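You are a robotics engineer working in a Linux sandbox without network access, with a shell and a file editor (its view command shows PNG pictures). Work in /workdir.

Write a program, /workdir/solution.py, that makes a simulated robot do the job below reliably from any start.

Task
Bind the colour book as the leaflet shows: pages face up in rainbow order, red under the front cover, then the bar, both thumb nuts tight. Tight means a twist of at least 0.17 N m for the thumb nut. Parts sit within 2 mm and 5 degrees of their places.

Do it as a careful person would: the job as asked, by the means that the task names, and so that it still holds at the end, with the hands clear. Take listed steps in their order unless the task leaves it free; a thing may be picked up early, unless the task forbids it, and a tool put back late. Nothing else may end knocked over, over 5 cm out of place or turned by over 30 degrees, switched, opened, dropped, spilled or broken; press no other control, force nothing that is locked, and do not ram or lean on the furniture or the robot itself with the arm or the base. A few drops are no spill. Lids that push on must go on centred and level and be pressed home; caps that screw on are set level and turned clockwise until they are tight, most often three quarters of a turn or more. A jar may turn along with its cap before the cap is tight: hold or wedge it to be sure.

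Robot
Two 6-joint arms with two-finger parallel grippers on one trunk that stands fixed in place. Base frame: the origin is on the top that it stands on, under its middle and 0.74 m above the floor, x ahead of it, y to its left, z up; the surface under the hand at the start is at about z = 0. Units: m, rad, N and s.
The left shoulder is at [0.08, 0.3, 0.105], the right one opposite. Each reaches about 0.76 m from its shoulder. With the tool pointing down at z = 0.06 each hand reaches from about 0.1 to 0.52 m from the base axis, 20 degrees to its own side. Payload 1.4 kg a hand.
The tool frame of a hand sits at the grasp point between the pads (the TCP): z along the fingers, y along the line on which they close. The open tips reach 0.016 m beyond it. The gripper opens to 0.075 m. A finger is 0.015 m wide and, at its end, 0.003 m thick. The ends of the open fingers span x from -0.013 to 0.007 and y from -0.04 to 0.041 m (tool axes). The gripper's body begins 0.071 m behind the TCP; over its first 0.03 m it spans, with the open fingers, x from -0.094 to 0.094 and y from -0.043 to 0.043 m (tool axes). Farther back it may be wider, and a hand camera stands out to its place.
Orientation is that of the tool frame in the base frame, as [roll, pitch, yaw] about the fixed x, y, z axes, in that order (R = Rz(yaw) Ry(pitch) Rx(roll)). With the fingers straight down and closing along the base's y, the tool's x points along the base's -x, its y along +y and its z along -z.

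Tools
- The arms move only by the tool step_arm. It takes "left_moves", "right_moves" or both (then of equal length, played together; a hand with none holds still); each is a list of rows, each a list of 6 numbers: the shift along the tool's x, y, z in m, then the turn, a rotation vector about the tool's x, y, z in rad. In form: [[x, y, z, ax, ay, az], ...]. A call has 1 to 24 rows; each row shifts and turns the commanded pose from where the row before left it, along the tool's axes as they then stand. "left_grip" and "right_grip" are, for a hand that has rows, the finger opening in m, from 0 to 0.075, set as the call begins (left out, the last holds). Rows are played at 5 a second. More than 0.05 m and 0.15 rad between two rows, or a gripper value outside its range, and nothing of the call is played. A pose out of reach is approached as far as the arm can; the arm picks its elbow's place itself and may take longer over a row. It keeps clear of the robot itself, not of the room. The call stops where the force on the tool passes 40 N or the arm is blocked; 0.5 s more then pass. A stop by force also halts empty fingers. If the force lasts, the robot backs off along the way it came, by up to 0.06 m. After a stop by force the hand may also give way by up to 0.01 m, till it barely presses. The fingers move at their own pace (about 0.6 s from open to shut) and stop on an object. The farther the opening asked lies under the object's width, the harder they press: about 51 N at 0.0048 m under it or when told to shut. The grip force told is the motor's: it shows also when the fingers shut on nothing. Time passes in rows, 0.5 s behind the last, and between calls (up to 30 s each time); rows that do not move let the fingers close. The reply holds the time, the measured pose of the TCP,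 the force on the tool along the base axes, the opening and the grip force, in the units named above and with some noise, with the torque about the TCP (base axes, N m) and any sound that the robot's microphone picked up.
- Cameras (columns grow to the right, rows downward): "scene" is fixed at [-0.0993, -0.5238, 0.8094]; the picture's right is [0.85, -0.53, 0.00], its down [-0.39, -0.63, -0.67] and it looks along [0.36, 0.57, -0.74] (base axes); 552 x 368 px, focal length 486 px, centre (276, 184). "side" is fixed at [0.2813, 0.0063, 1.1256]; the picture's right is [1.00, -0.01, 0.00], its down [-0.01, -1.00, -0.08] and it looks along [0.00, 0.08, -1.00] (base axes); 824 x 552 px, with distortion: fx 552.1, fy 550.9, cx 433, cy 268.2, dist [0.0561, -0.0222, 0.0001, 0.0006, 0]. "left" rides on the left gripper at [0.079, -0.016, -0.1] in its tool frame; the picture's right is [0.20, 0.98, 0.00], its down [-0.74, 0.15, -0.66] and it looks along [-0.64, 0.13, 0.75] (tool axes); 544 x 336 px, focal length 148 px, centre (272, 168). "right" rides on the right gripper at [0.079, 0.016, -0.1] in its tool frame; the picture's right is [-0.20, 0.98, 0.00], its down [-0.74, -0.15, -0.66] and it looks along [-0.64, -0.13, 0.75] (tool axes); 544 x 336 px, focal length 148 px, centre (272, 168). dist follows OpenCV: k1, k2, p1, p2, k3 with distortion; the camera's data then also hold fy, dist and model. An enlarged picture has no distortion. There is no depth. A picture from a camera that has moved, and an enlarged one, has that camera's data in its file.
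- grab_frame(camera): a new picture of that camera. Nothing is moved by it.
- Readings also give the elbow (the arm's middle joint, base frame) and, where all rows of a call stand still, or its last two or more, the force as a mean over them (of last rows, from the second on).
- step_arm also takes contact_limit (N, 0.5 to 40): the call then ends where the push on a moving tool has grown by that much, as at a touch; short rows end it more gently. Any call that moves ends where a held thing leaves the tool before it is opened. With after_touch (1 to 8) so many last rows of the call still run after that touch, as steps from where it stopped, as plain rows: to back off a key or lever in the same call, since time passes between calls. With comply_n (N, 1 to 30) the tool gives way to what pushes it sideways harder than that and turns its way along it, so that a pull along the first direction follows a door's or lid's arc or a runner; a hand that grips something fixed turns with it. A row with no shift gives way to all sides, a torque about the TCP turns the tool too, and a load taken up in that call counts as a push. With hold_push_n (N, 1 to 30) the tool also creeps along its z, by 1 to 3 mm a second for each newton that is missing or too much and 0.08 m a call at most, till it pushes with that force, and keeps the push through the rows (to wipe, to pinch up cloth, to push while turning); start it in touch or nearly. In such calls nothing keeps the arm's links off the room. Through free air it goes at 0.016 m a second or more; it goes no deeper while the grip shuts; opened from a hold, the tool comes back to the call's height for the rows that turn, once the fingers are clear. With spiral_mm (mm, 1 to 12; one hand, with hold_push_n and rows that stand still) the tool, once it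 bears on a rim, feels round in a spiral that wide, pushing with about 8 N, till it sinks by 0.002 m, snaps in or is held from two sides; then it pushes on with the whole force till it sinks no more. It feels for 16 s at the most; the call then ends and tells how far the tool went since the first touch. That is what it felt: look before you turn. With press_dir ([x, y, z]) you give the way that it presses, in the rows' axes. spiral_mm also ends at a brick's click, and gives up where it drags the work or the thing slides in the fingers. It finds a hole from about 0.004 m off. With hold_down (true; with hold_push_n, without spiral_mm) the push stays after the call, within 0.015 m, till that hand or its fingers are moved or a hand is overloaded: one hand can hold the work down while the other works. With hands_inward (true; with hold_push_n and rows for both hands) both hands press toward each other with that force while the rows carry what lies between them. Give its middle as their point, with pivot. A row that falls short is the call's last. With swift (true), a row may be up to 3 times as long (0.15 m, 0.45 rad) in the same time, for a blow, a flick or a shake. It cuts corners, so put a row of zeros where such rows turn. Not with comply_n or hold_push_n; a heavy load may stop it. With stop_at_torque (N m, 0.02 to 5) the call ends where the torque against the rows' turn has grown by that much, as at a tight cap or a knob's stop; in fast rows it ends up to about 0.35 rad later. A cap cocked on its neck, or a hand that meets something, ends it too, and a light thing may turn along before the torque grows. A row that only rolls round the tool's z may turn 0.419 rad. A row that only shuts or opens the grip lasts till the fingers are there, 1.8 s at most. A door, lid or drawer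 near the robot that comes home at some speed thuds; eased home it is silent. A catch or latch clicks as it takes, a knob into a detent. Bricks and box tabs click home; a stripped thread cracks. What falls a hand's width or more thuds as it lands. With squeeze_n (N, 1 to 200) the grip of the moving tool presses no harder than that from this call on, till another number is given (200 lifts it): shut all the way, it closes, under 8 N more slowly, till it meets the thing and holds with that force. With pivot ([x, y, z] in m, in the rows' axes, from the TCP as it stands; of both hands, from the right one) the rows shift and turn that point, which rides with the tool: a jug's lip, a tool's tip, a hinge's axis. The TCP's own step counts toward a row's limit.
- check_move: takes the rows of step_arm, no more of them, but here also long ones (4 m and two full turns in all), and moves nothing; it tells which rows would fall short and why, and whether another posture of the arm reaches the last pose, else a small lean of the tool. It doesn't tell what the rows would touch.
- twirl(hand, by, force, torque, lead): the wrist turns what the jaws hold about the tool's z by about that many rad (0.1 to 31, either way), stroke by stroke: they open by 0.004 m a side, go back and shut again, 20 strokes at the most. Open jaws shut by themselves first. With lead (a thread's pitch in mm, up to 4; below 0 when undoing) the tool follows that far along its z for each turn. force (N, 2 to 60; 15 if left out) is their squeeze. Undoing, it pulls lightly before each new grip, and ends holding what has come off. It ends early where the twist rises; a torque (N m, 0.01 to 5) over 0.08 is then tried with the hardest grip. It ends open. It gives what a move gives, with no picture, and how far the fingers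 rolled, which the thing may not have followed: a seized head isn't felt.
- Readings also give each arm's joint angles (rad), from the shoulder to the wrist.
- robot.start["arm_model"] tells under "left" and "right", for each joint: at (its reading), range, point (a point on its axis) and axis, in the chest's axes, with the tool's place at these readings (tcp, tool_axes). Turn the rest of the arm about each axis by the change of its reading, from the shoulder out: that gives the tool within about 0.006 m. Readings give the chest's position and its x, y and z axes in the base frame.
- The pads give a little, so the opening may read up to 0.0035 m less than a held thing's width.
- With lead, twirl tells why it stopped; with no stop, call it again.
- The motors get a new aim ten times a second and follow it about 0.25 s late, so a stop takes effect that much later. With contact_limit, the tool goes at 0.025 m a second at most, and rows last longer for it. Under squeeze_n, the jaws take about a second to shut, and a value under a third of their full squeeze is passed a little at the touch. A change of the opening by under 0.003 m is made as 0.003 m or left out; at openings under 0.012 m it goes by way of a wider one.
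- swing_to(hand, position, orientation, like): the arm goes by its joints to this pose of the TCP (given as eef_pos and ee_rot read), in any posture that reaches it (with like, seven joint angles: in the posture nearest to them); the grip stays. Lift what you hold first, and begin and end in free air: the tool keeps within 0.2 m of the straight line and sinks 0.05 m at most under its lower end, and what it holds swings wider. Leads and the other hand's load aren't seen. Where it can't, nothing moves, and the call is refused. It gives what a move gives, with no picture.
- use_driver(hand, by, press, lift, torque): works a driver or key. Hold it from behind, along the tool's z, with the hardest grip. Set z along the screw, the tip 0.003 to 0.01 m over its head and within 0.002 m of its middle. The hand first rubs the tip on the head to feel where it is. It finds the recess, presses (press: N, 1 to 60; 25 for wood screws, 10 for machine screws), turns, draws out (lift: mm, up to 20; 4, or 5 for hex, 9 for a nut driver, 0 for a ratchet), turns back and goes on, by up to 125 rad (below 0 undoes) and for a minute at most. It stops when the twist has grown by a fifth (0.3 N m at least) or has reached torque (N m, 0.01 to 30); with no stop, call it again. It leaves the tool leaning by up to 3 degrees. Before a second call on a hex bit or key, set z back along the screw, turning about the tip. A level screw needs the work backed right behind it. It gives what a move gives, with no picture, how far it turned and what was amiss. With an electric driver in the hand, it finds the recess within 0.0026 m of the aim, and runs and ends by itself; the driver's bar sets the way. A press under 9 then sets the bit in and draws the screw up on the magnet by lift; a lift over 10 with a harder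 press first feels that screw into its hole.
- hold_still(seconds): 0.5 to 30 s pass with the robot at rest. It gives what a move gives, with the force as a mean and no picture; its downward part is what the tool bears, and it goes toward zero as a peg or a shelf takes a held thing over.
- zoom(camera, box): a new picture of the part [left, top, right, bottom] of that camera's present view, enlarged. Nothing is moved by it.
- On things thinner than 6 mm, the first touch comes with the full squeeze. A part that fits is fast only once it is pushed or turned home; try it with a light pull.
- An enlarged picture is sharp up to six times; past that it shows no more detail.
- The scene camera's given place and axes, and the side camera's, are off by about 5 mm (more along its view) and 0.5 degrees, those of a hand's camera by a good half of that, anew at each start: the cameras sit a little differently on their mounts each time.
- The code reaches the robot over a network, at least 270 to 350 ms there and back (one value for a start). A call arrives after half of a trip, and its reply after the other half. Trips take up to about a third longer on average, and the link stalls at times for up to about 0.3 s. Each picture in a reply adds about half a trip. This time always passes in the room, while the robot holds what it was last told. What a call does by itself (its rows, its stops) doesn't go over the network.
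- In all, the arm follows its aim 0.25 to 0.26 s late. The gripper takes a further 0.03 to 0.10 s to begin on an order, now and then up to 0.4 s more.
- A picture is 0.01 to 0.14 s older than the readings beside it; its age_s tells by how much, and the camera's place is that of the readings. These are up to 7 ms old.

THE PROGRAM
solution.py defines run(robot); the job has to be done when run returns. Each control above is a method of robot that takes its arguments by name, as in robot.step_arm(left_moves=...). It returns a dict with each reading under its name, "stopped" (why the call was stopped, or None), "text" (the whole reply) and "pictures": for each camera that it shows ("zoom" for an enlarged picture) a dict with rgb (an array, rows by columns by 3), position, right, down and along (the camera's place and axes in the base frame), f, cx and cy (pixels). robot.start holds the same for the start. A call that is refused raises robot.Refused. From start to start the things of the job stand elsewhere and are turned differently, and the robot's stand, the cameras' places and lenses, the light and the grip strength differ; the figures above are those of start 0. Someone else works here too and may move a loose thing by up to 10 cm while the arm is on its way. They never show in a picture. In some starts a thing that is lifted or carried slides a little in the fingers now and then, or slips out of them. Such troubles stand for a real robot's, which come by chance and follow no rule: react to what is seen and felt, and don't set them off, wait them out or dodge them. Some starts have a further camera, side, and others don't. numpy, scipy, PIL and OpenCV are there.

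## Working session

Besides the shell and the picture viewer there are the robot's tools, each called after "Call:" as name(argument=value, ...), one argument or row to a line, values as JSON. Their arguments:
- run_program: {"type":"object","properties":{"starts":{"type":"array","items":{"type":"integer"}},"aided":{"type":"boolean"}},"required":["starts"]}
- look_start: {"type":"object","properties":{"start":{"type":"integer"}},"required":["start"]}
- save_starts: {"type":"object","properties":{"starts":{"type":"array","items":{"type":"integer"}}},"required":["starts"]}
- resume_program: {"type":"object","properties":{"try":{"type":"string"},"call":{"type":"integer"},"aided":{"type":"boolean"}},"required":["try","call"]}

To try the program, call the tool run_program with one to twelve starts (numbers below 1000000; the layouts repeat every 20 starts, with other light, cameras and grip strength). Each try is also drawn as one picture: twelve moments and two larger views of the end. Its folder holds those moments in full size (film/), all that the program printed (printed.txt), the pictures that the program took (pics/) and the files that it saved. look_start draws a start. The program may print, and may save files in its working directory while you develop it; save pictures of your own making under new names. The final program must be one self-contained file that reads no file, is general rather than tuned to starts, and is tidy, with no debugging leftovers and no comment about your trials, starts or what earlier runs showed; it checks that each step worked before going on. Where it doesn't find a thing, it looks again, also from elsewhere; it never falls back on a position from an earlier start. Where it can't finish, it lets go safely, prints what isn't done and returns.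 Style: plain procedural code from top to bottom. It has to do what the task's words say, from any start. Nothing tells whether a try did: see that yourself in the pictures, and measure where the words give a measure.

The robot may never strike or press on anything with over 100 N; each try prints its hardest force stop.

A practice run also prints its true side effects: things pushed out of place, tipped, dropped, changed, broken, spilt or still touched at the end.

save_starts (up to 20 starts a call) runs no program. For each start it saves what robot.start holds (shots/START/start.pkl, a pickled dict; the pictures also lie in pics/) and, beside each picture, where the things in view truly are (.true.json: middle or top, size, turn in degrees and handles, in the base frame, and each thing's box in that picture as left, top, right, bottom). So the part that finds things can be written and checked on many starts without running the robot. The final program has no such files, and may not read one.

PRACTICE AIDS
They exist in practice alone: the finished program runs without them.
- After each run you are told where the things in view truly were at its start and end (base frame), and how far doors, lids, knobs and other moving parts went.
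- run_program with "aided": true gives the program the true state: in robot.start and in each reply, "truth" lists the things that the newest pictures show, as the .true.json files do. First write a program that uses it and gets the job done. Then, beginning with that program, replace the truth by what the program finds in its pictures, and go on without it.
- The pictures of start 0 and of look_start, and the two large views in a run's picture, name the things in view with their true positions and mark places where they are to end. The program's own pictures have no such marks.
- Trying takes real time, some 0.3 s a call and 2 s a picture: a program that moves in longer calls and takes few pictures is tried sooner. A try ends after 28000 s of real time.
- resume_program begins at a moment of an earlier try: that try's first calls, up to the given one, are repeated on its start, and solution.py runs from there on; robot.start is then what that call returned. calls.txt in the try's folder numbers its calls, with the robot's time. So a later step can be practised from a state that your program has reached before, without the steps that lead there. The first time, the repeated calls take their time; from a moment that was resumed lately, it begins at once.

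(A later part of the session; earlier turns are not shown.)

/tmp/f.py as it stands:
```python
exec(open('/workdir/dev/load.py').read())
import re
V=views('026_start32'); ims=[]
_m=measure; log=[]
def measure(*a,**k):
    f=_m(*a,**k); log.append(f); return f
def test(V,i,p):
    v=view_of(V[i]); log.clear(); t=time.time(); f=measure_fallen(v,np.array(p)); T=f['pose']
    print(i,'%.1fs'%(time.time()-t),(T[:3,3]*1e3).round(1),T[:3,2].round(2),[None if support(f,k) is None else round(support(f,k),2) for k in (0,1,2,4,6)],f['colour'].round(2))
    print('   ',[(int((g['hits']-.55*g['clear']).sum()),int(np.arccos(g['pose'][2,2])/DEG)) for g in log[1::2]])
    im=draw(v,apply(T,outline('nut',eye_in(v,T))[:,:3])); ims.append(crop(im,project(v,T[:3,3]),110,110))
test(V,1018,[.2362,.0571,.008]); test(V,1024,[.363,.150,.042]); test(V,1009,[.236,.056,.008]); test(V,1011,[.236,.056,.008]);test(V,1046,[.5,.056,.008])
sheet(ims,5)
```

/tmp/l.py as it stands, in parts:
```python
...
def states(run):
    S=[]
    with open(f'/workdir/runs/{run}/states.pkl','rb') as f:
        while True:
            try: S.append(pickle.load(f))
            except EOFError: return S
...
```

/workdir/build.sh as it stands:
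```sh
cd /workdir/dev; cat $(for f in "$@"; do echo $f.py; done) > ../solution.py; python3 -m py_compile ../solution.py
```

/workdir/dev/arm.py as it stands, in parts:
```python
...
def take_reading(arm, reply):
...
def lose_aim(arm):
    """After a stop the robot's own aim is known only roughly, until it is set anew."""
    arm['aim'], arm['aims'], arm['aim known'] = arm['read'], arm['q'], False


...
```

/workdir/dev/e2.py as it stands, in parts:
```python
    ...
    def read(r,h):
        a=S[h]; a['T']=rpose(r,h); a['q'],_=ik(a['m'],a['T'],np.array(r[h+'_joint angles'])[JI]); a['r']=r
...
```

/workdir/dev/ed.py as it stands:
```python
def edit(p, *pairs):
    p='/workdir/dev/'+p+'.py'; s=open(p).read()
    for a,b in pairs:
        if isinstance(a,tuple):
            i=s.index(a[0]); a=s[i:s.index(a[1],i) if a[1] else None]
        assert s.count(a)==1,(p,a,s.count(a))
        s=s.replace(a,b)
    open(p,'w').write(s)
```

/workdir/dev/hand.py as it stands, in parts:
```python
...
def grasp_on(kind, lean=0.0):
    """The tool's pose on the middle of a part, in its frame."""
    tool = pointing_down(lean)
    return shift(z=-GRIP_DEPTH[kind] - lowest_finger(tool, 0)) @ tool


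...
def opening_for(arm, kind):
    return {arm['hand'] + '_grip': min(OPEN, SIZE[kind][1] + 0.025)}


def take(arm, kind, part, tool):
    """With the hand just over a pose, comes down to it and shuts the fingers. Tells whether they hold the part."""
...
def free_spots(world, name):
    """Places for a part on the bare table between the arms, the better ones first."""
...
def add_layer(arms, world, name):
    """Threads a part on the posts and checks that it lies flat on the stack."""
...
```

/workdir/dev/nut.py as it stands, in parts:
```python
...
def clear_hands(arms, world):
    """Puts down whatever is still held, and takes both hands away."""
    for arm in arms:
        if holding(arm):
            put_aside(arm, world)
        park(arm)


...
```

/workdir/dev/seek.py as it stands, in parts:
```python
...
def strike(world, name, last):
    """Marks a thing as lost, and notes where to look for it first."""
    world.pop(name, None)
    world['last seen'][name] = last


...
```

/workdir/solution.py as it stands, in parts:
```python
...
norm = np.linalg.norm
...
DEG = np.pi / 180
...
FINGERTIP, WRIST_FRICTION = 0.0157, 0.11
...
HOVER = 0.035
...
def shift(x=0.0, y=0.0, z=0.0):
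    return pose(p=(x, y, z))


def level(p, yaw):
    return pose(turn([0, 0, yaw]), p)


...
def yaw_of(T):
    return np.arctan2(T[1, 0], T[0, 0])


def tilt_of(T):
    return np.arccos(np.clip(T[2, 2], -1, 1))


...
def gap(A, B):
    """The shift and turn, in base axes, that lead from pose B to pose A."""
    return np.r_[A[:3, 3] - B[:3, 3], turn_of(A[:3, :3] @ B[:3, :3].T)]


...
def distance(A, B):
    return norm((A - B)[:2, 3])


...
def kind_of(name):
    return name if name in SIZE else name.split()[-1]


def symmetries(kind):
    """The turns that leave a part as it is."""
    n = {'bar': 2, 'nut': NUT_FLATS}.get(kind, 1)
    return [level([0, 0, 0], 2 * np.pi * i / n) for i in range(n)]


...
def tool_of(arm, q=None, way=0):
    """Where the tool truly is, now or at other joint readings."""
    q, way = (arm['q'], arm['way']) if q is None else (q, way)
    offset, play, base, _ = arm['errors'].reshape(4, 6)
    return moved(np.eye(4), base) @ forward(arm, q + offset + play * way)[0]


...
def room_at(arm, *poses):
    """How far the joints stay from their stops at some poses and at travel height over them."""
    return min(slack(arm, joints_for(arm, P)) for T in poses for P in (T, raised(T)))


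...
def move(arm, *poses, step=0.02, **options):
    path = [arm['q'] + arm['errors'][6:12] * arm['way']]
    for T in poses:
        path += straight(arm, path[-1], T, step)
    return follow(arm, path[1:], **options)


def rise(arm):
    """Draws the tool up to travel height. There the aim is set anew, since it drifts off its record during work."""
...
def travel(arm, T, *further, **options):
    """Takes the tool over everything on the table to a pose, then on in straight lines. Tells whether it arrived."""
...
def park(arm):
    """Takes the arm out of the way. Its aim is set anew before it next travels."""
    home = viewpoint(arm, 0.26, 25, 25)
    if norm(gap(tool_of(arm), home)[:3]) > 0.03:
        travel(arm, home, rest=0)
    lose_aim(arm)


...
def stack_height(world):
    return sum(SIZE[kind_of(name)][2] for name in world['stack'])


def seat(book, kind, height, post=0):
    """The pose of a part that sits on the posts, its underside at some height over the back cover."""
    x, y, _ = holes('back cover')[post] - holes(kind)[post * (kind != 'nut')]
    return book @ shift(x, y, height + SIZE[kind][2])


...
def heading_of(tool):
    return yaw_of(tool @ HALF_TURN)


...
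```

```bash
cd /workdir; sed -E "s/left hand would fall short: //; s/the arm would meet the robot's body/BODY/; s/no clear posture reaches the last pose from here//; s/it does with the tool turned by//; s/rad about the base axes//; s/short by//" runs/058_start311/probe.txt | sed -n 9,50p | cut -c1-130; python3 - <<'E'
import pickle
s=pickle.load(open('/workdir/shots/11/start.pkl','rb')); print([k for k in s]); print(s['arm_model']['left']['point'], s['arm_model']['left']['range'])
E
```

```text
0.097 0.155 0 0 row 1, 2, 3 (row 1: BODY;  0.041 m and 0.052 rad; ;  [0.0, 0.524, 0.0] )
0.097 0.155 0 20 row 1, 2, 3 (row 1: BODY;  0.041 m and 0.367 rad; )
0.097 0.155 0 -20 row 1, 2, 3 (row 1: BODY;  0.04 m and 0.279 rad; ;  [0.0, 0.262, 0.0] )
0.097 0.155 -179 0 row 1, 2, 3 (row 1: BODY;  0.01 m and 0.768 rad; )
0.097 0.155 -179 20 row 1, 2, 3 (row 1: BODY;  0.026 m and 1.85 rad; )
0.097 0.155 -179 -20 row 1, 2, 3 (row 1: BODY;  0.014 m and 1.047 rad; )
0.097 0.155 -90 0 row 2, 3 (row 2: BODY;  0.018 m and 0.0 rad; ;  [0.192, 0.192, 0.0] )
0.125 0.138 0 0 every row is in reach
0.125 0.138 0 20 every row is in reach
0.125 0.138 0 -20 every row is in reach
0.125 0.138 -179 0 row 3 (row 3: BODY;  0.019 m and 0.0 rad; ;  [0.262, 0.0, 0.0] )
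0.125 0.138 -179 20 row 1, 2, 3 (row 1: BODY;  0.037 m and 1.798 rad; another posture of the arm reaches the last pose)
0.125 0.138 -179 -20 row 2, 3 (row 2: BODY;  0.004 m and 0.0 rad; ;  [0.349, 0.384, 0.122] )
0.125 0.138 -90 0 every row is in reach
0.15 0.155 0 0 every row is in reach
0.15 0.155 0 20 every row is in reach
0.15 0.155 0 -20 every row is in reach
0.15 0.155 -179 0 row 3 (row 3: BODY;  0.017 m and 0.0 rad; ;  [0.262, 0.0, 0.0] )
0.15 0.155 -179 20 row 1, 2, 3 (row 1: BODY;  0.054 m and 1.92 rad; ;  [0.175, -0.175, -0.07] )
0.15 0.155 -179 -20 row 3 (row 3: BODY;  0.037 m and 0.0 rad; ;  [0.349, 0.384, 0.122] )
0.15 0.155 -90 0 every row is in reach
0.18 0.1 0 0 every row is in reach
0.18 0.1 0 20 every row is in reach
0.18 0.1 0 -20 every row is in reach
0.18 0.1 -179 0 every row is in reach
0.18 0.1 -179 20 row 1, 2, 3 (row 1: joint 6 at its end (1 is at the shoulder);  0.005 m and 0.105 rad; ;  [0.175, -0.175, -0.07] 
0.18 0.1 -179 -20 every row is in reach
0.18 0.1 -90 0 every row is in reach
0.1 0.09 0 0 every row is in reach
0.1 0.09 0 20 every row is in reach
0.1 0.09 0 -20 every row is in reach
0.1 0.09 -179 0 row 3 (row 3: BODY;  0.032 m and 0.0 rad; ;  [-0.262, 0.0, 0.0] )
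0.1 0.09 -179 20 every row is in reach
0.1 0.09 -179 -20 row 1, 2, 3 (row 1: BODY;  0.037 m and 1.745 rad; ;  [-0.175, 0.175, -0.052] )
0.1 0.09 -90 0 every row is in reach
0.1 0.04 0 0 row 3 (row 3: BODY;  0.015 m and 0.0 rad; ;  [-0.262, 0.0, 0.0] )
0.1 0.04 0 20 row 1, 2, 3 (row 1: BODY;  0.012 m and 0.052 rad; ;  [-0.244, 0.0, -0.087] )
0.1 0.04 0 -20 every row is in reach
0.1 0.04 -179 0 row 1, 2, 3 (row 1: BODY;  0.051 m and 1.449 rad; ;  [-0.384, 0.367, 0.0] )
0.1 0.04 -179 20 row 3 (row 3: BODY;  0.004 m and 0.0 rad; ;  [-0.244, 0.0, 0.087] )
0.1 0.04 -179 -20 row 1, 2, 3 (row 1: BODY;  0.063 m and 1.798 rad; )
0.1 0.04 -90 0 row 3 (row 3: BODY;  0.027 m and 0.0 rad; ;  [0.0, 0.262, 0.0] )
['stopped', 'text', 'clock', 'left_eef_pos', 'left_ee_rot', 'left_ft_force', 'left_ft_torque', 'left_width', 'left_gripper_force', 'left_joint angles', 'left_elbow', 'right_eef_pos', 'right_ee_rot', 'right_ft_force', 'right_ft_torque', 'right_width', 'right_gripper_force', 'right_joint angles', 'right_elbow', 'chest position', 'chest axes', 'pictures', 'arm_model']
[[0.06, 0.3, -0.0409], [0.08, 0.2997, 0.0], [0.08, 0.2997, 0.0], [0.1912, 0.2984, 0.2395], [0.4432, 0.2955, 0.2501], [0.4825, 0.295, 0.176], [0.4429, 0.2949, 0.1408]] [[-2.58309, 3.01942], [-1.53589, 2.05949], [0.0, 0.0], [0.03491, 3.05433], [-1.53589, 1.53589], [0.03491, 3.10669], [-2.05949, 2.05949]]
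```

```bash
cd /workdir; cp dev/hand.py dev/hand_057.txt; python3 - <<'E'
import sys; sys.path.insert(0,'dev')
from ed import edit
edit('arm',("               twists=[WRIST_FRICTION])","               twists=[WRIST_FRICTION], barred=[])"))
edit('hand',(('def choose_grasp(','def turn_to_suit'),'''def barred(arm, tool):
    """Whether the hand has fallen short of such a pose, either way round, as it does beside the robot's own body."""
    return any(distance(tool, T) < 0.01 and abs(np.sin(yaw_of(tool) - yaw_of(T))) < 0.5 for T in arm['barred'])


def choose_grasp(arm, kind, part, goal, most_lean, along=0.0):
    """A pose of the tool on a part, in its frame, that the arm reaches both where it is and at its goal; or None."""
    for lean in np.arange(0, most_lean + 1, 5) * DEG:
        grasps = [shift(along) @ end @ grasp_on(kind, lean) for end in symmetries(kind if kind == 'nut' else 'bar')]
        grasps = [grasp for grasp in grasps if not barred(arm, part @ grasp)]
        for room, i in sorted((-room_at(arm, part @ grasp), i) for i, grasp in enumerate(grasps)):
            if -room > 0.1 and any(room_at(arm, goal @ end @ grasps[i]) > 0.1 for end in symmetries(kind)):
                return grasps[i]
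    return None


'''),
('''        if not travel(arm, shift(z=HOVER) @ part @ grasp, **opening_for(arm, kind)):
            return False
''','''        if not travel(arm, shift(z=HOVER) @ part @ grasp, **opening_for(arm, kind)):
            arm['barred'].append(part @ grasp)
            park(arm)
            return False
'''),
('''    move(arm, world[name] @ grasp, step=0.012, learn=False)
    if take(arm, kind, world[name], world[name] @ grasp):
        rise(arm)
''','''    tool = world[name] @ grasp
    move(arm, tool, step=0.012, learn=False)
    if take(arm, kind, world[name], tool):
        rise(arm)
    elif norm(gap(tool_of(arm), tool)[:3]) > 0.005:
        arm['barred'].append(tool)
'''),
(('def relay(','                make_way(arms, helper)'),'''def relay(arms, world, name, arm, goal):
    """Moves a part, by its middle or else near an end, to a free spot from which an arm can take it to its goal."""
    kind, part = kind_of(name), world[name]
    spots = free_spots(world, name)[:150]
    helpers = sorted(arms, key=lambda other: distance(tool_of(other, other['zero']), part))
    for helper, along in product(helpers, [0.0] if kind == 'nut' else GRIP_PLACES * np.copysign(1, part[0, 0])):
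        if choose_grasp(helper, kind, part, part, 25, along) is None:
            continue
        for spot in spots:
            grasp = choose_grasp(helper, kind, part, spot, 25, along)
            if grasp is not None and choose_grasp(arm, kind, spot, goal, 10 * (kind != 'nut')) is not None:
'''))
edit('const',("HOVER = 0.035\n","HOVER = 0.035\n\n# Where along its length a flat part may be taken, counted from its middle away from the robot.\nGRIP_PLACES = np.array([0, 0.05, 0.063, -0.05])\n"))
E
sh build.sh const geo vis det arm seek hand nut; python3 dev/lint.py; awk 'length>120' solution.py; cp solution.py dev/sol_061.txt
cat > /tmp/s.py <<'E'
import pickle, time
exec(open('/workdir/solution.py').read())
S=[]
with open('/workdir/runs/054_start113/states.pkl','rb') as f:
    while True:
        try: S.append(pickle.load(f))
        except EOFError: break
s=[s for s in S if s['at']==('add_layer','front cover')][0]
arms,world=s['arms'],s['world']
def make_way(*a): pass
def pick(h,w,n,g): T=w[n]@g; print('  pick',h['hand'],T[:3,3].round(3),round(heading_of(T)/DEG),round(180-tilt_of(T)/DEG)); return True
def set_back(h,spot): print('  spot',spot[:3,3].round(3),round(yaw_of(spot)/DEG))
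for x,y,yaw in ((0.097,0.155,3),(0.071,0.138,0),(0.08,0.07,-20),(0.49,-0.06,0)):
    P=world['front cover']=level([x,y,0.004],yaw*DEG); goal=seat(world['book'],'front cover',stack_height(world))
    for a in arms: a['barred']=[]
    g=choose_grasp(arms[0],'front cover',P,goal,10)
    if g is not None: arms[0]['barred'].append(P@g)
    t=time.time(); print(x,y,g is not None,choose_grasp(arms[0],'front cover',P,goal,10)); print(relay(arms,world,'front cover',arms[0],goal),round(time.time()-t,1))
E
python3 /tmp/s.py
printf '\n_al = add_layer\ndef add_layer(arms, world, name): return name != STOP_AT and _al(arms, world, name)\n' > dev/x3.py
sh build.sh const geo vis det arm seek hand nut trace x3; echo "STOP_AT = 'blue page'" >> solution.py
```

```text
unused ['run'] twice set()
run undefined {'refusal'}
2016 lines
0.097 0.155 True None
  pick left [0.147 0.158 0.013] 3 0
  spot [0.195 0.075 0.004] 0
True 0.8
0.071 0.138 True None
  pick left [0.121 0.138 0.013] 0 0
  spot [0.195 0.075 0.004] 0
True 0.9
0.08 0.07 True None
  pick left [0.127 0.053 0.013] -20 0
  spot [0.195 0.075 0.004] 0
True 0.9
0.49 -0.06 False None
  pick right [ 0.49  -0.06   0.014] 0 15
  spot [0.195 0.075 0.004] 0
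True 1.0
```

Call:
resume_program(
  try="057_start311",
  call=0,
)

```text
refused: call: 1 to 217 in that try
```

```bash
cd /workdir && ls && cat build.sh && tail -30 solution.py && diff dev/sol_057.txt dev/sol_061.txt
```

```text
__pycache__
build.sh
dev
mont.py
pics
runs
shots
solution.py
start0
cd /workdir/dev; cat $(for f in "$@"; do echo $f.py; done) > ../solution.py; python3 -m py_compile ../solution.py
    pictures = {h: {k: (np.zeros((336, 544, 0)) if k == 'rgb' else v) for k, v in arms[0]['robot'].start['pictures'][h].items()} for h in ('left', 'right')}
    with open('states.pkl', 'ab') as f:
        pickle.dump(dict(call=_T['call'], clock=_T['clock'], arms=[{k: v for k, v in arm.items() if k not in ('robot', 'sightings', 'reply', 'other')} for arm in arms], world=world, pictures=pictures, at=at), f)
    _say('STATE', at)
for _n in ('add_layer', 'add_nut', 'tighten'):
    if _n in globals(): _keep(_n)
_run = run
def run(robot):
    try:
        robot = _Robot(robot)
        if robot.start['clock'] < 1: return _run(robot)
        import base64, zlib
        states = pickle.loads(zlib.decompress(base64.b64decode(_STATES)))
        state = min(states, key=lambda s: abs(s['clock'] - robot.start['clock']))
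        _T['call'], _T['clock'], _T['last'] = state['call'], robot.start['clock'], robot.start
        _say('RESUME', state['at'], state['clock'], list(robot.start))
        first, robot.start = robot.start, dict(robot.start, pictures=state['pictures'])
        for arm in state['arms']:
            arm['robot'] = robot; arm.setdefault('twists', [])
            if state['at'] == 'end': take_reading(arm, first); lose_aim(arm)
        A = state['arms']; A[0]['other'], A[1]['other'] = A[::-1]
        for t in state['world'].get('threads', {}).values(): t.setdefault('past seat', 0.0)
        state['world'].setdefault('threads', {}); state['world'].setdefault('book height', 0.005)
        globals().get('experiment', globals().get('bind'))(state['arms'], state['world'])
    except Exception:
        import traceback; _say(traceback.format_exc()); print(traceback.format_exc()[-600:])

_al = add_layer
def add_layer(arms, world, name): return name != STOP_AT and _al(arms, world, name)
STOP_AT = 'blue page'
54a55,57
> # Where along its length a flat part may be taken, counted from its middle away from the robot.
> GRIP_PLACES = np.array([0, 0.05, 0.063, -0.05])
> 
544c547
<                twists=[WRIST_FRICTION])
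---
>                twists=[WRIST_FRICTION], barred=[])
1138c1141,1146
< def choose_grasp(arm, kind, part, goal, most_lean):
---
> def barred(arm, tool):
>     """Whether the hand has fallen short of such a pose, either way round, as it does beside the robot's own body."""
>     return any(distance(tool, T) < 0.01 and abs(np.sin(yaw_of(tool) - yaw_of(T))) < 0.5 for T in arm['barred'])
> 
> 
> def choose_grasp(arm, kind, part, goal, most_lean, along=0.0):
1141c1149,1150
<         grasps = [way_round @ grasp_on(kind, lean) for way_round in symmetries(kind if kind == 'nut' else 'bar')]
---
>         grasps = [shift(along) @ end @ grasp_on(kind, lean) for end in symmetries(kind if kind == 'nut' else 'bar')]
>         grasps = [grasp for grasp in grasps if not barred(arm, part @ grasp)]
1204a1214,1215
>             arm['barred'].append(part @ grasp)
>             park(arm)
1217,1218c1228,1230
<     move(arm, world[name] @ grasp, step=0.012, learn=False)
<     if take(arm, kind, world[name], world[name] @ grasp):
---
>     tool = world[name] @ grasp
>     move(arm, tool, step=0.012, learn=False)
>     if take(arm, kind, world[name], tool):
1219a1232,1233
>     elif norm(gap(tool_of(arm), tool)[:3]) > 0.005:
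>         arm['barred'].append(tool)
1294,1295c1308,1309
<     """Moves a part to a free spot from which an arm can take it to its goal."""
<     kind = kind_of(name)
---
>     """Moves a part, by its middle or else near an end, to a free spot from which an arm can take it to its goal."""
>     kind, part = kind_of(name), world[name]
1297,1298c1311,1313
<     for helper in sorted(arms, key=lambda other: distance(tool_of(other, other['zero']), world[name])):
<         if choose_grasp(helper, kind, world[name], world[name], 25) is None:
---
>     helpers = sorted(arms, key=lambda other: distance(tool_of(other, other['zero']), part))
>     for helper, along in product(helpers, [0.0] if kind == 'nut' else GRIP_PLACES * np.copysign(1, part[0, 0])):
>         if choose_grasp(helper, kind, part, part, 25, along) is None:
1301c1316
<             grasp = choose_grasp(helper, kind, world[name], spot, 25)
---
>             grasp = choose_grasp(helper, kind, part, spot, 25, along)
```

Call:
run_program(
  starts=[311],
)

```text
start 311: the program ran to its end; ended at 263 s after 178 calls; force stops 0; side effects: none; picture: runs/059_start311/film.png
truly, at the start (base frame, m): back cover middle [0.294, 0.207, 0.024], turned -91.0 degrees; pink page middle [0.339, 0.426, 0.016], turned 1.0 degrees; purple page middle [0.34, -0.211, 0.016], turned 0.0 degrees; blue page middle [0.34, 0.041, 0.016], turned 0.0 degrees; green page middle [0.336, 0.594, 0.016], turned 1.0 degrees; yellow page middle [0.34, 0.342, 0.016], turned 1.0 degrees; orange page middle [0.34, -0.127, 0.016], turned 0.0 degrees; red page middle [0.338, 0.51, 0.016], turned 1.0 degrees; front cover middle [0.34, -0.043, 0.016], turned 0.0 degrees; binding bar middle [0.214, 0.416, 0.01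], turned -89.0 degrees; thumb nut middle [0.215, 0.025, 0.012], turned 180.0 degrees; thumb nut middle [0.232, -0.055, 0.012], turned 94.0 degrees; colour book leaflet middle [0.57, 0.199, 0.133], turned -91.0 degrees; left page board middle [0.298, 0.467, 0.007], turned -89.0 degrees; right page board middle [0.3, -0.085, 0.007], turned -90.0 degrees; washing basket middle [0.558, 0.58, 0.03], turned -90.0 degrees
truly, at the end (base frame, m): back cover middle [0.291, 0.208, 0.024], turned -92.0 degrees; pink page middle [0.291, 0.208, 0.007], turned -92.0 degrees; purple page middle [0.291, 0.209, 0.01], turned -92.0 degrees; blue page middle [0.34, 0.041, 0.016], turned 0.0 degrees; green page middle [0.336, 0.594, 0.016], turned 1.0 degrees; yellow page middle [0.34, 0.342, 0.016], turned 1.0 degrees; orange page middle [0.34, -0.127, 0.016], turned 0.0 degrees; red page middle [0.338, 0.51, 0.016], turned 1.0 degrees; front cover middle [0.34, -0.043, 0.016], turned 0.0 degrees; binding bar middle [0.214, 0.416, 0.01], turned -89.0 degrees; thumb nut middle [0.215, 0.025, 0.012], turned 180.0 degrees; thumb nut middle [0.232, -0.055, 0.012], turned 94.0 degrees; left page board middle [0.298, 0.467, 0.007], turned -89.0 degrees; washing basket middle [0.558, 0.58, 0.03], turned -90.0 degrees; blue t-shirt middle [0.561, 0.589, 0.036], its own corners (two of the hem, then the upper outer ends) [[0.482, 0.585, 0.005], [0.554, 0.593, 0.005], [0.61, 0.491, 0.005], [0.506, 0.666, 0.005]], the middle of its top edge [0.645, 0.567, 0.009], 21% lying open; colour book leaflet middle [0.57, 0.199, 0.133], turned -91.0 degrees
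Not done: blue page on the posts, green page on the posts, yellow page on the posts, orange page on the posts, red page on the posts, front cover on the posts, bar on the posts, left nut on its post, right nut on its post, left nut tight, right nut tight, book back in its place
```

```bash
cd /workdir && ls runs/059_start311 && cat dev/t.sh && grep -n -E "relay|barred|pick|STATE" runs/059_start311/trace.txt | cut -c1-200 | head -40
```

```text
calls.txt
film
film.png
pics
printed.txt
solution.py
states.pkl
trace.txt
views0.pkl
# t.sh run from to [exclude pattern] [width]
awk -v a=$2 -v b=$3 '$1>=a && $1<=b' /workdir/runs/$1/trace.txt | grep -v -E "${4:-ZZZ}" | sed 's/array//g; s/F\[0 0 0\]//; s/\([ [(-]\)0\.\([0-9]\)/\1.\2/g; s/, / /g' | tr -s ' ' | cut -c1-${5:-190}
291:  83   109  STATE ('add_layer', 'pink page')
294:  83   109    > pick L  pink page (0.0 0.0 10.2 y180.0 t180.0)
303:  91   121    < pick  = True 
375: 126   167  STATE ('add_layer', 'purple page')
378: 126   167    > relay [L R]  purple page L (295.5 208.6 11.0 y-91.4 t0.0)
380: 127   174     > pick R  purple page (0.0 0.0 10.2 y180.0 t180.0)
389: 135   187     < pick  = True 
395: 139   198    < relay  = True 
397: 140   202    > pick L  purple page (0.0 0.0 10.2 y180.0 t180.0)
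407: 149   218    < pick  = True 
```

```bash
cd /workdir && sed -n 1125,1420p dev/sol_061.txt
```

```text
def resting(T):
    return levelled(T) if tilt_of(T) < 3.5 * DEG else T


# ---------------------------------------------------------------- taking and putting down

def lowest_finger(T, width):
    return apply(T, np.vstack(finger_outline(width)))[:, 2].min()


def grasp_on(kind, lean=0.0):
    """The tool's pose on the middle of a part, in its frame."""
    tool = pointing_down(lean)
    return shift(z=-GRIP_DEPTH[kind] - lowest_finger(tool, 0)) @ tool


def barred(arm, tool):
    """Whether the hand has fallen short of such a pose, either way round, as it does beside the robot's own body."""
    return any(distance(tool, T) < 0.01 and abs(np.sin(yaw_of(tool) - yaw_of(T))) < 0.5 for T in arm['barred'])


def choose_grasp(arm, kind, part, goal, most_lean, along=0.0):
    """A pose of the tool on a part, in its frame, that the arm reaches both where it is and at its goal; or None."""
    for lean in np.arange(0, most_lean + 1, 5) * DEG:
        grasps = [shift(along) @ end @ grasp_on(kind, lean) for end in symmetries(kind if kind == 'nut' else 'bar')]
        grasps = [grasp for grasp in grasps if not barred(arm, part @ grasp)]
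        for room, i in sorted((-room_at(arm, part @ grasp), i) for i, grasp in enumerate(grasps)):
            if -room > 0.1 and any(room_at(arm, goal @ end @ grasps[i]) > 0.1 for end in symmetries(kind)):
                return grasps[i]
    return None


def turn_to_suit(arm, goal):
    """Takes a symmetric load to be turned so that the arm has the most room at a goal."""
    load = arm['load']
    load['pose'] = max((load['pose'] @ end for end in symmetries(load['kind'])),
                       key=lambda held: room_at(arm, goal @ inv(held)))


def holding(arm):
    """Whether the load is still between the fingers."""
    if arm['load'] is not None and abs(arm['width'] - SIZE[arm['load']['kind']][1] + MM) > 0.004:
        arm['load'] = None
    return arm['load'] is not None


def load_of(arm):
    return tool_of(arm) @ arm['load']['pose']


def check_load(arm, more=np.zeros((0, 3))):
    """Measures how the load sits in the hand. Gives the view, or None if the load is gone or can't be made out.

    The bar is too narrow for its roll to show, so it is taken to lie square between the pads.
    """
    if not holding(arm):
        return None
    load, narrow = arm['load'], arm['load']['kind'] == 'bar'
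    view = look(arm, np.vstack([solid_of(load['kind'], load_of(arm)), more]))
    in_hand = dict(view, camera=inv(view['tool']) @ view['camera'])
    for spread in NEAR * [[1, 1, 1, 1 + 2 * narrow, 1, 1], [4, 1, 2, 2 + 3 * narrow, 6, 2]]:
        fit = measure(in_hand, load['kind'], load['pose'], spread, turnable=False)
        if sound(fit, 0.4):
            roll = np.arctan(fit['pose'][1, 2] / fit['pose'][2, 2])
            load['pose'] = moved(fit['pose'], np.eye(6)[3] * roll * narrow)
            return view
    return None


def opening_for(arm, kind):
    return {arm['hand'] + '_grip': min(OPEN, SIZE[kind][1] + 0.025)}


def take(arm, kind, part, tool):
    """With the hand just over a pose, comes down to it and shuts the fingers. Tells whether they hold the part."""
    short, over_table = tool_of(arm)[2, 3] - tool[2, 3], lowest_finger(tool_of(arm), arm['width'])
    if short > 1.2 * MM:
        lower_shoulder(arm, min(short, max(over_table, 2 * MM), 8 * MM), 2 if over_table > 3 * MM else 1)
    grip(arm, 0, 5, squeeze_n=SQUEEZE[kind])
    arm['load'] = dict(kind=kind, pose=inv(tool) @ part)
    return holding(arm)


def pick(arm, world, name, grasp):
    """Looks at a part once more, takes it and lifts it. A part that isn't there is struck from the world."""
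    kind = kind_of(name)
    for _ in range(3):
        part = world[name]
        if not travel(arm, shift(z=HOVER) @ part @ grasp, **opening_for(arm, kind)):
            arm['barred'].append(part @ grasp)
            park(arm)
            return False
        fit = inspect_fallen(arm, wheel_of(part)) if kind == 'nut' else inspect(arm, kind, part, ROUGH)
        if not (sound(fit) and is_part(fit, world, name, doubt=1.0)):
            strike(world, name, part)
            return False
        world[name] = min((resting(fit['pose']) @ end for end in symmetries(kind)), key=lambda T: norm(gap(T, part)))
        if tilt_of(world[name]) > tilt_of(part) + 6 * DEG:
            return False
        if norm(gap(world[name], part) * [1, 1, 1, 0.1, 0.1, 0.1 * (kind != 'nut')]) < 0.012:
            break
    else:
        return False
    tool = world[name] @ grasp
    move(arm, tool, step=0.012, learn=False)
    if take(arm, kind, world[name], tool):
        rise(arm)
    elif norm(gap(tool_of(arm), tool)[:3]) > 0.005:
        arm['barred'].append(tool)
    if check_load(arm) is None:
        set_back(arm, world[name])
        return False
    return True


def let_go(arm):
    """Opens the fingers and draws them up."""
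    width = OPEN if arm['load'] is None else min(OPEN, SIZE[arm['load']['kind']][1] + 0.016)
    arm['load'] = None
    grip(arm, width)
    rise(arm)


def set_back(arm, place):
    """Puts the load down, if there is one, so that neither it nor the fingers go lower than its underside there."""
    if holding(arm):
        turn_to_suit(arm, place)
        tool = place @ inv(arm['load']['pose'])
        floor = place[2, 3] - SIZE[arm['load']['kind']][2]
        travel(arm, shift(z=max(0, floor - lowest_finger(tool, arm['width'])) + 0.5 * MM) @ tool, learn=False)
    let_go(arm)


def clearance(points, T, low, high):
    """How far some points stay outside a rectangle."""
    xy = apply(inv(levelled(T)), points)[:, :2]
    return np.maximum(np.subtract(low, xy), xy - high).max(1).min(initial=1.0)


def obstacles(world, name):
    """The top faces of all that stands on the table, one part aside: each a pose and a rectangle round it."""
    faces = []
    for T in world['boards']:
        faces.append((level([*T[:2, 3], LAID_OUT_ON['bar']], yaw_of(T)), (-0.165, -0.042), (0.085, 0.042)))
        faces.append((level([*T[:2, 3], LAID_OUT_ON['page']], yaw_of(T)), (-0.075, -0.042), (0.075, 0.042)))
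    things = [(kind_of(other), world[other]) for other in LAYERS + NUTS if other in world and other != name]
    book = world.get('book', world['last seen'].get('book'))
    for kind, T in things + ([] if book is None else [('back cover', shift(z=0.05) @ book)]):
        half = np.array(SIZE[kind][:2]) / 2
        faces.append((T, -half, half))
    return faces


def free_spots(world, name):
    """Places for a part on the bare table between the arms, the better ones first."""
    kind = kind_of(name)
    length, width, height = SIZE[kind]
    ground = np.array([[x, y, 0] for x in np.linspace(-length / 2, length / 2, 7) for y in (-width / 2, width / 2)]
                      + [[0, -0.042, 0], [0, 0.042, 0]])
    hand = np.array([[x, y, 0] for x in (-0.125, -0.06, 0, 0.095) for y in (-0.045, 0, 0.045)])
    taken = obstacles(world, name)
    spots = []
    for x in np.arange(0.15, 0.3, 0.015):
        for y in np.arange(-0.06, 0.14, 0.015):
            for yaw in [0.0] if kind == 'nut' else np.arange(-90, 91, 15) * DEG:
                spot = level([x, y, height], yaw)
                room = min([clearance(apply(spot, ground), *zone) for zone in taken]
                           + [norm(apply(spot, hand)[:, :2], axis=1).min() - 0.05])
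                if room > 0.005:
                    spots.append((min(room, 0.025) - 0.01 * abs(yaw) - 0.01 * abs(y - 0.04), spot))
    return [spot for _, spot in sorted(spots, key=lambda entry: -entry[0])]


def put_aside(arm, world):
    """Puts the load down on a free spot, if the arm reaches one with the grasp that it has."""
    kind, held = arm['load']['kind'], arm['load']['pose']
    for spot in free_spots(world, kind):
        if any(room_at(arm, spot @ end @ inv(held)) > 0.05 for end in symmetries(kind)):
            set_back(arm, spot)
            break


def relay(arms, world, name, arm, goal):
    """Moves a part, by its middle or else near an end, to a free spot from which an arm can take it to its goal."""
    kind, part = kind_of(name), world[name]
    spots = free_spots(world, name)[:150]
    helpers = sorted(arms, key=lambda other: distance(tool_of(other, other['zero']), part))
    for helper, along in product(helpers, [0.0] if kind == 'nut' else GRIP_PLACES * np.copysign(1, part[0, 0])):
        if choose_grasp(helper, kind, part, part, 25, along) is None:
            continue
        for spot in spots:
            grasp = choose_grasp(helper, kind, part, spot, 25, along)
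            if grasp is not None and choose_grasp(arm, kind, spot, goal, 10 * (kind != 'nut')) is not None:
                make_way(arms, helper)
                if pick(helper, world, name, grasp):
                    set_back(helper, spot)
                    world[name] = spot
                return True
    return False


def leaning_hand(arm, world, name, frames, grasp, leans):
    """The first of some leans, at the first of some level frames, for which the hand has room; or None."""
    taken = obstacles(world, name) + [(shift(z=1.0), (-0.03, -0.03), (0.03, 0.03))]
    for lean in leans:
        for frame in frames:
            tool = shift(z=0.0025 * abs(lean) / MOST_LEAN) @ frame @ tilted(lean) @ grasp
            body = apply(tool, BODY)
            free = min(clearance(body[body[:, 2] < T[2, 3] + 0.003], T, low, high) for T, low, high in taken)
            if free > 0.01 and min(reach_to(arm, point) for point in body) > 0.07 and room_at(arm, tool) > 0.08:
                return lean, tool
    return None


def plan_tipping(arms, world, name):
    """An arm, and its tool's poses for taking up a fallen nut and for putting it down more upright; or None."""
    nut, plans = world[name], []
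    tilt, bearing = tilt_of(nut), np.arctan2(nut[1, 2], nut[0, 2])
    headings, leans = np.arange(0, 360, 30) * DEG, np.array([1, 0.5, 0]) * min(tilt, MOST_LEAN)
    here = [level(wheel_of(nut), yaw) for yaw in (headings if tilt > 170 * DEG else [bearing])]
    spots = [level([*spot[:2, 3], 0.012], yaw) for spot in free_spots(world, name)[:40:5] for yaw in headings]
    for arm in arms:
        for way_round in symmetries('bar'):
            grasp = way_round @ shift(z=0.012 - 0.003 * np.sin(tilt)) @ pointing_down()
            put = leaning_hand(arm, world, name, spots, grasp, -leans)
            taking = put and leaning_hand(arm, world, name, here, grasp, leans[leans <= max(0, tilt + put[0] - 0.7)])
            if taking:
                plans.append((max(tilt + put[0] - taking[0], 1.0), taking[0], arm, taking[1], put[1]))
    return min(plans, key=lambda plan: plan[:2])[2:] if plans else None


def tip_nut(arms, world, name):
    """Tips a fallen nut from its top onto its side, or from its side onto its boss. Tells whether it is in reach."""
    nut, plan = world[name], plan_tipping(arms, world, name)
    if plan is None:
        return False
    arm, start, end = plan
    strike(world, name, nut)
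    make_way(arms, arm)
    if travel(arm, shift(z=HOVER) @ start, **opening_for(arm, 'nut')):
        fit = inspect(arm, 'nut', nut, ROUGH)
        if (support(fit, 0, 1) or 0) > 0.6 and wheel_of(fit['pose'])[2] > 0:
            start = shift(*(fit['pose'] - nut)[:3, 3]) @ start
            move(arm, start, step=0.012, learn=False)
            if take(arm, 'nut', fit['pose'], start) and travel(arm, end, learn=False):
                strike(world, name, end)
    let_go(arm)
    return True


def fetch(arms, world, name, arm, goal):
    """Gets a part into an arm's hand, with a grasp that reaches its goal."""
    kind = kind_of(name)
    for _ in range(16):
        if name not in world and not find(arms, world, name):
            return False
        if kind == 'nut' and tilt_of(world[name]) > 10 * DEG:
            if not tip_nut(arms, world, name):
                return False
            continue
        grasp = choose_grasp(arm, kind, world[name], goal, 10 * (kind != 'nut'))
        if grasp is None:
            if not relay(arms, world, name, arm, goal):
                return False
            continue
        make_way(arms, arm)
        if pick(arm, world, name, grasp):
            return True
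    return False


def back_off(arm, world, name, afresh):
    """Draws the hand up after a step that failed. A part that it has lost, or put down to take it afresh, is struck."""
    if holding(arm):
        rise(arm)
    if afresh and holding(arm):
        put_aside(arm, world)
    if not holding(arm):
        strike(world, name, tool_of(arm))
        let_go(arm)


# ---------------------------------------------------------------- threading parts on the posts

def mouths_of(arm):
    """Where the load's holes open on its underside."""
    kind = arm['load']['kind']
    return apply(load_of(arm), holes(kind) - [0, 0, SIZE[kind][2]])


def tool_over(arm, book, height, post=0):
    """The tool's pose that holds the load on the posts' axes, its underside at some height over the back cover."""
    return seat(book, arm['load']['kind'], height, post) @ inv(arm['load']['pose'])


def book_under(arm, book):
```

```bash
cd /workdir && cat dev/embed.py && ls dev/*.py && cat dev/x3.py && tail -75 dev/sol_061.txt && tail -30 runs/057_start311/calls.txt | cut -c1-150; grep -n "def strike" -A14 dev/sol_061.txt; grep -n "def add_layer" -A45 dev/sol_061.txt
```

```text
import sys,pickle,zlib,base64
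out=[]
for a in sys.argv[1:]:
    run,call=a.split(':'); S=[]
    with open(f'/workdir/runs/{run}/states.pkl','rb') as f:
        while True:
            try: S.append(pickle.load(f))
            except EOFError: break
    s=min(S,key=lambda s:abs(s['call']-int(call))); print(run,s['call'],s['clock'],s['at']); out.append(s)
open('/workdir/solution.py','a').write('_STATES = %r\n'%base64.b64encode(zlib.compress(pickle.dumps(out))))
dev/arm.py
dev/bb.py
dev/bv.py
dev/cal1.py
dev/cal2.py
dev/const.py
dev/det.py
dev/e1.py
dev/e10.py
dev/e11.py
dev/e12.py
dev/e13.py
dev/e14.py
dev/e15.py
dev/e16.py
dev/e17.py
dev/e18.py
dev/e19.py
dev/e2.py
dev/e20.py
dev/e21.py
dev/e22.py
dev/e3.py
dev/e4.py
dev/e5.py
dev/e6.py
dev/e7.py
dev/e8.py
dev/e9.py
dev/ed.py
dev/embed.py
dev/err.py
dev/geo.py
dev/hand.py
dev/kin.py
dev/l1.py
dev/l2.py
dev/l3.py
dev/l4.py
dev/lint.py
dev/load.py
dev/lows.py
dev/lows2.py
dev/mkstate.py
dev/n1.py
dev/nut.py
dev/nuts.py
dev/p1.py
dev/p2.py
dev/p3.py
dev/seek.py
dev/stat.py
dev/t2.py
dev/trace.py
dev/tt.py
dev/vis.py
dev/vis0.py
dev/x1.py
dev/x2.py
dev/x3.py

_al = add_layer
def add_layer(arms, world, name): return name != STOP_AT and _al(arms, world, name)
        seen = inspect_nut(arm, world, post, across)
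        if seen is None or not stands_at(world['book'], start, 3):
            return False
        nut, height = seen
        headings = short_stroke_of(arm, nut, across)
        if len(headings) < 4:
            return False
        held = regrip(arm, nut, headings[0], 0)
        tight = held and tightening_stroke(arm, world['threads'][post], headings[0] - headings[-1])
        release(arm)
        if tight:
            return height < 1.5 * MM
    return False


def tighten(arms, world, post):
    """Tightens a nut while the book is held. One that is tight before the stack has given is tried in a new hold."""
    (arm, helper), felt_tight = arms, 0
    for _ in range(8):
        if not shift_book(arms, world, working_place(arm, helper, world, post)):
            return False
        park(arm)
        if hold_book(helper, world, post):
            felt_tight += turn_till_tight(arm, world, post)
        park(arm)
        release(helper)
        travel(helper, way_in(helper, tool_of(helper)))
        if felt_tight >= (1 if world['threads'][post]['past seat'] > GIVE else 3):
            return True
    return False


def return_book(arms, world):
    return shift_book(arms, world, world['home'])


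# ---------------------------------------------------------------- the job

def clear_hands(arms, world):
    """Puts down whatever is still held, and takes both hands away."""
    for arm in arms:
        if holding(arm):
            put_aside(arm, world)
        park(arm)


def run(robot):
    arms = [make_arm(robot, 'left'), make_arm(robot, 'right')]
    arms[0]['other'], arms[1]['other'] = arms[::-1]
    world = {'stack': [], 'nuts on': [], 'threads': {}, 'last seen': {}, 'colours': dict(HUE_AND_SATURATION),
             'book height': SIZE['back cover'][2]}

    to_do = [(add_layer, [name], name + ' on the posts') for name in LAYERS]
    for action, outcome in ((add_nut, 'on its post'), (tighten, 'tight')):
        to_do += [(action, [post], f'{side} nut {outcome}') for post, side in enumerate(('left', 'right'))]
    to_do.append((return_book, [], 'book back in its place'))

    try:
        for arm in arms[::-1]:
            survey(arm, world)
        reconcile(arms)
        name_marks(arms, world)
        for action, arguments, _ in list(to_do):
            if not action(arms, world, *arguments):
                break
            to_do.pop(0)
    except robot.Refused as refusal:
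        print('The robot refused a call:', refusal)

    clear_hands(arms, world)
    if to_do:
        print('Not done:', ', '.join(outcome for _, _, outcome in to_do))
    else:
        left, right = (world['threads'][post]['twist'] for post in (0, 1))
        print(f'The book is bound, its nuts tightened with {left:.2f} and {right:.2f} N m.')
188 289.6 s step_arm
189 291.2 s step_arm
190 295.4 s step_arm
191 297.4 s step_arm
192 299.9 s step_arm
193 300.9 s swing_to
194 302.5 s step_arm
195 302.8 s zoom
196 304.3 s step_arm
197 306.7 s step_arm
198 310.8 s step_arm
199 312.6 s step_arm
200 315.0 s step_arm
201 316.1 s swing_to
202 317.7 s step_arm
203 318.0 s zoom
204 319.3 s step_arm
205 321.7 s step_arm
206 325.9 s step_arm
207 327.7 s step_arm
208 330.1 s step_arm
209 331.2 s swing_to
210 332.8 s step_arm
211 333.1 s zoom
212 334.4 s step_arm
213 336.8 s step_arm
214 338.5 s step_arm
215 342.5 s step_arm
216 344.3 s step_arm
217 348.5 s step_arm
1099:def strike(world, name, last):
1100-    """Marks a thing as lost, and notes where to look for it first."""
1101-    world.pop(name, None)
1102-    world['last seen'][name] = last
1103-
1104-
1105-def find(arms, world, name):
1106-    """Looks for a part or the book, first round where it last was. Enters it in the world if it is found."""
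1107-    kind = 'book' if name == 'book' else 'page' if name == 'front cover' else kind_of(name)
1108-    places = [(arm, viewpoint(arm, *place)) for place in VIEWPOINTS for arm in arms]
1109-    if name in world['last seen']:
1110-        places.sort(key=lambda place: distance(place[1], world['last seen'][name]))
1111-    for arm, T in places:
1112-        make_way(arms, arm)
1113-        if not travel(arm, T):
1575:def add_layer(arms, world, name):
1576-    """Threads a part on the posts and checks that it lies flat on the stack."""
1577-    arm, kind = arms[0], kind_of(name)
1578-    for attempt in range(12):
1579-        if 'book' not in world and not find([arm] if holding(arm) else arms, world, 'book'):
1580-            return False
1581-        goal = seat(world['book'], kind, stack_height(world))
1582-        if not holding(arm) and not fetch(arms, world, name, arm, goal):
1583-            return False
1584-        turn_to_suit(arm, goal)
1585-        if sight_posts(arm, world) and slide_on(arm, world):
1586-            note_book(world, book_under(arm, world['book']))
1587-            let_go(arm)
1588-            strike(world, name, goal)
1589-            if lies_on_stack(arm, world, name, world['book']):
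1590-                return True
1591-        else:
1592-            back_off(arm, world, name, afresh=attempt % 3 == 2)
1593-            if holding(arm) and 'book' in world:
1594-                strike(world, 'book', world['book'])
1595-    return False
1596-
1597-
1598-# ---------------------------------------------------------------- the nuts
1599-# A heading is the way that the hand faces while it points straight down.
1600-
1601-def over_nut(nut, heading):
1602-    return level(nut[:3, 3], heading) @ grasp_on('nut')
1603-
1604-
1605-def heading_of(tool):
1606-    return yaw_of(tool @ HALF_TURN)
1607-
1608-
1609-def stroke_of(arm, nut):
1610-    """The widest run of headings through which the arm can turn a nut, in clockwise order."""
1611-    best, headings = [], []
1612-    for heading in bearing_of(arm, nut) + np.arange(110, -111, -5) * DEG:
1613-        tool = over_nut(nut, heading)
1614-        if slack(arm, joints_for(arm, tool)) < 0.07:
1615-            headings = []
1616-        elif room_at(arm, tool) > 0.09:
1617-            headings = headings + [heading]
1618-        best = max(best, headings, key=len)
1619-    return best
1620-
```

```bash
cd /workdir && cat > dev/x4.py <<'EOF'

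def experiment(arms, world):
    for arm in arms:
        take_reading(arm, _T['last']); lose_aim(arm)
    strike(world, 'purple page', level([0.18, 0.05, 0.003], 0))
    print('added', add_layer(arms, world, 'purple page'), [len(a['barred']) for a in arms])
    clear_hands(arms, world)
EOF
sh build.sh const geo vis det arm seek hand nut trace x4 && python3 dev/embed.py 059_start311:126
```

```text
059_start311 126 166.9 ('add_layer', 'purple page')
```

Call:
resume_program(
  try="057_start311",
  call=217,
)

```text
start 311: the program ran to its end; ended at 492 s after 82 calls; force stops 0; side effects: none; picture: runs/060_start311/film.png
truly, at the start (base frame, m): back cover middle [0.294, 0.207, 0.024], turned -91.0 degrees; pink page middle [0.339, 0.426, 0.016], turned 1.0 degrees; purple page middle [0.34, -0.211, 0.016], turned 0.0 degrees; blue page middle [0.34, 0.041, 0.016], turned 0.0 degrees; green page middle [0.336, 0.594, 0.016], turned 1.0 degrees; yellow page middle [0.34, 0.342, 0.016], turned 1.0 degrees; orange page middle [0.34, -0.127, 0.016], turned 0.0 degrees; red page middle [0.338, 0.51, 0.016], turned 1.0 degrees; front cover middle [0.34, -0.043, 0.016], turned 0.0 degrees; binding bar middle [0.214, 0.416, 0.01], turned -89.0 degrees; thumb nut middle [0.215, 0.025, 0.012], turned 180.0 degrees; thumb nut middle [0.232, -0.055, 0.012], turned 94.0 degrees; colour book leaflet middle [0.57, 0.199, 0.133], turned -91.0 degrees; left page board middle [0.298, 0.467, 0.007], turned -89.0 degrees; right page board middle [0.3, -0.085, 0.007], turned -90.0 degrees; washing basket middle [0.558, 0.58, 0.03], turned -90.0 degrees
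truly, at the end (base frame, m): back cover middle [0.286, 0.21, 0.024], turned -91.0 degrees; pink page middle [0.287, 0.21, 0.007], turned -91.0 degrees; purple page middle [0.287, 0.21, 0.01], turned -91.0 degrees; blue page middle [0.34, 0.041, 0.016], turned 0.0 degrees; green page middle [0.336, 0.594, 0.016], turned 1.0 degrees; yellow page middle [0.34, 0.342, 0.016], turned 1.0 degrees; orange page middle [0.34, -0.127, 0.016], turned 0.0 degrees; red page middle [0.338, 0.51, 0.016], turned 1.0 degrees; front cover middle [0.34, -0.043, 0.016], turned 0.0 degrees; binding bar middle [0.214, 0.416, 0.01], turned -89.0 degrees; thumb nut middle [0.215, 0.025, 0.012], turned 180.0 degrees; thumb nut middle [0.232, -0.055, 0.012], turned 94.0 degrees; left page board middle [0.298, 0.467, 0.007], turned -89.0 degrees; washing basket middle [0.558, 0.58, 0.03], turned -90.0 degrees; blue t-shirt middle [0.561, 0.589, 0.036], its own corners (two of the hem, then the upper outer ends) [[0.482, 0.585, 0.005], [0.554, 0.593, 0.005], [0.61, 0.491, 0.005], [0.506, 0.666, 0.005]], the middle of its top edge [0.645, 0.567, 0.009], 21% lying open; colour book leaflet middle [0.57, 0.199, 0.133], turned -91.0 degrees
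added True [2, 0]
```

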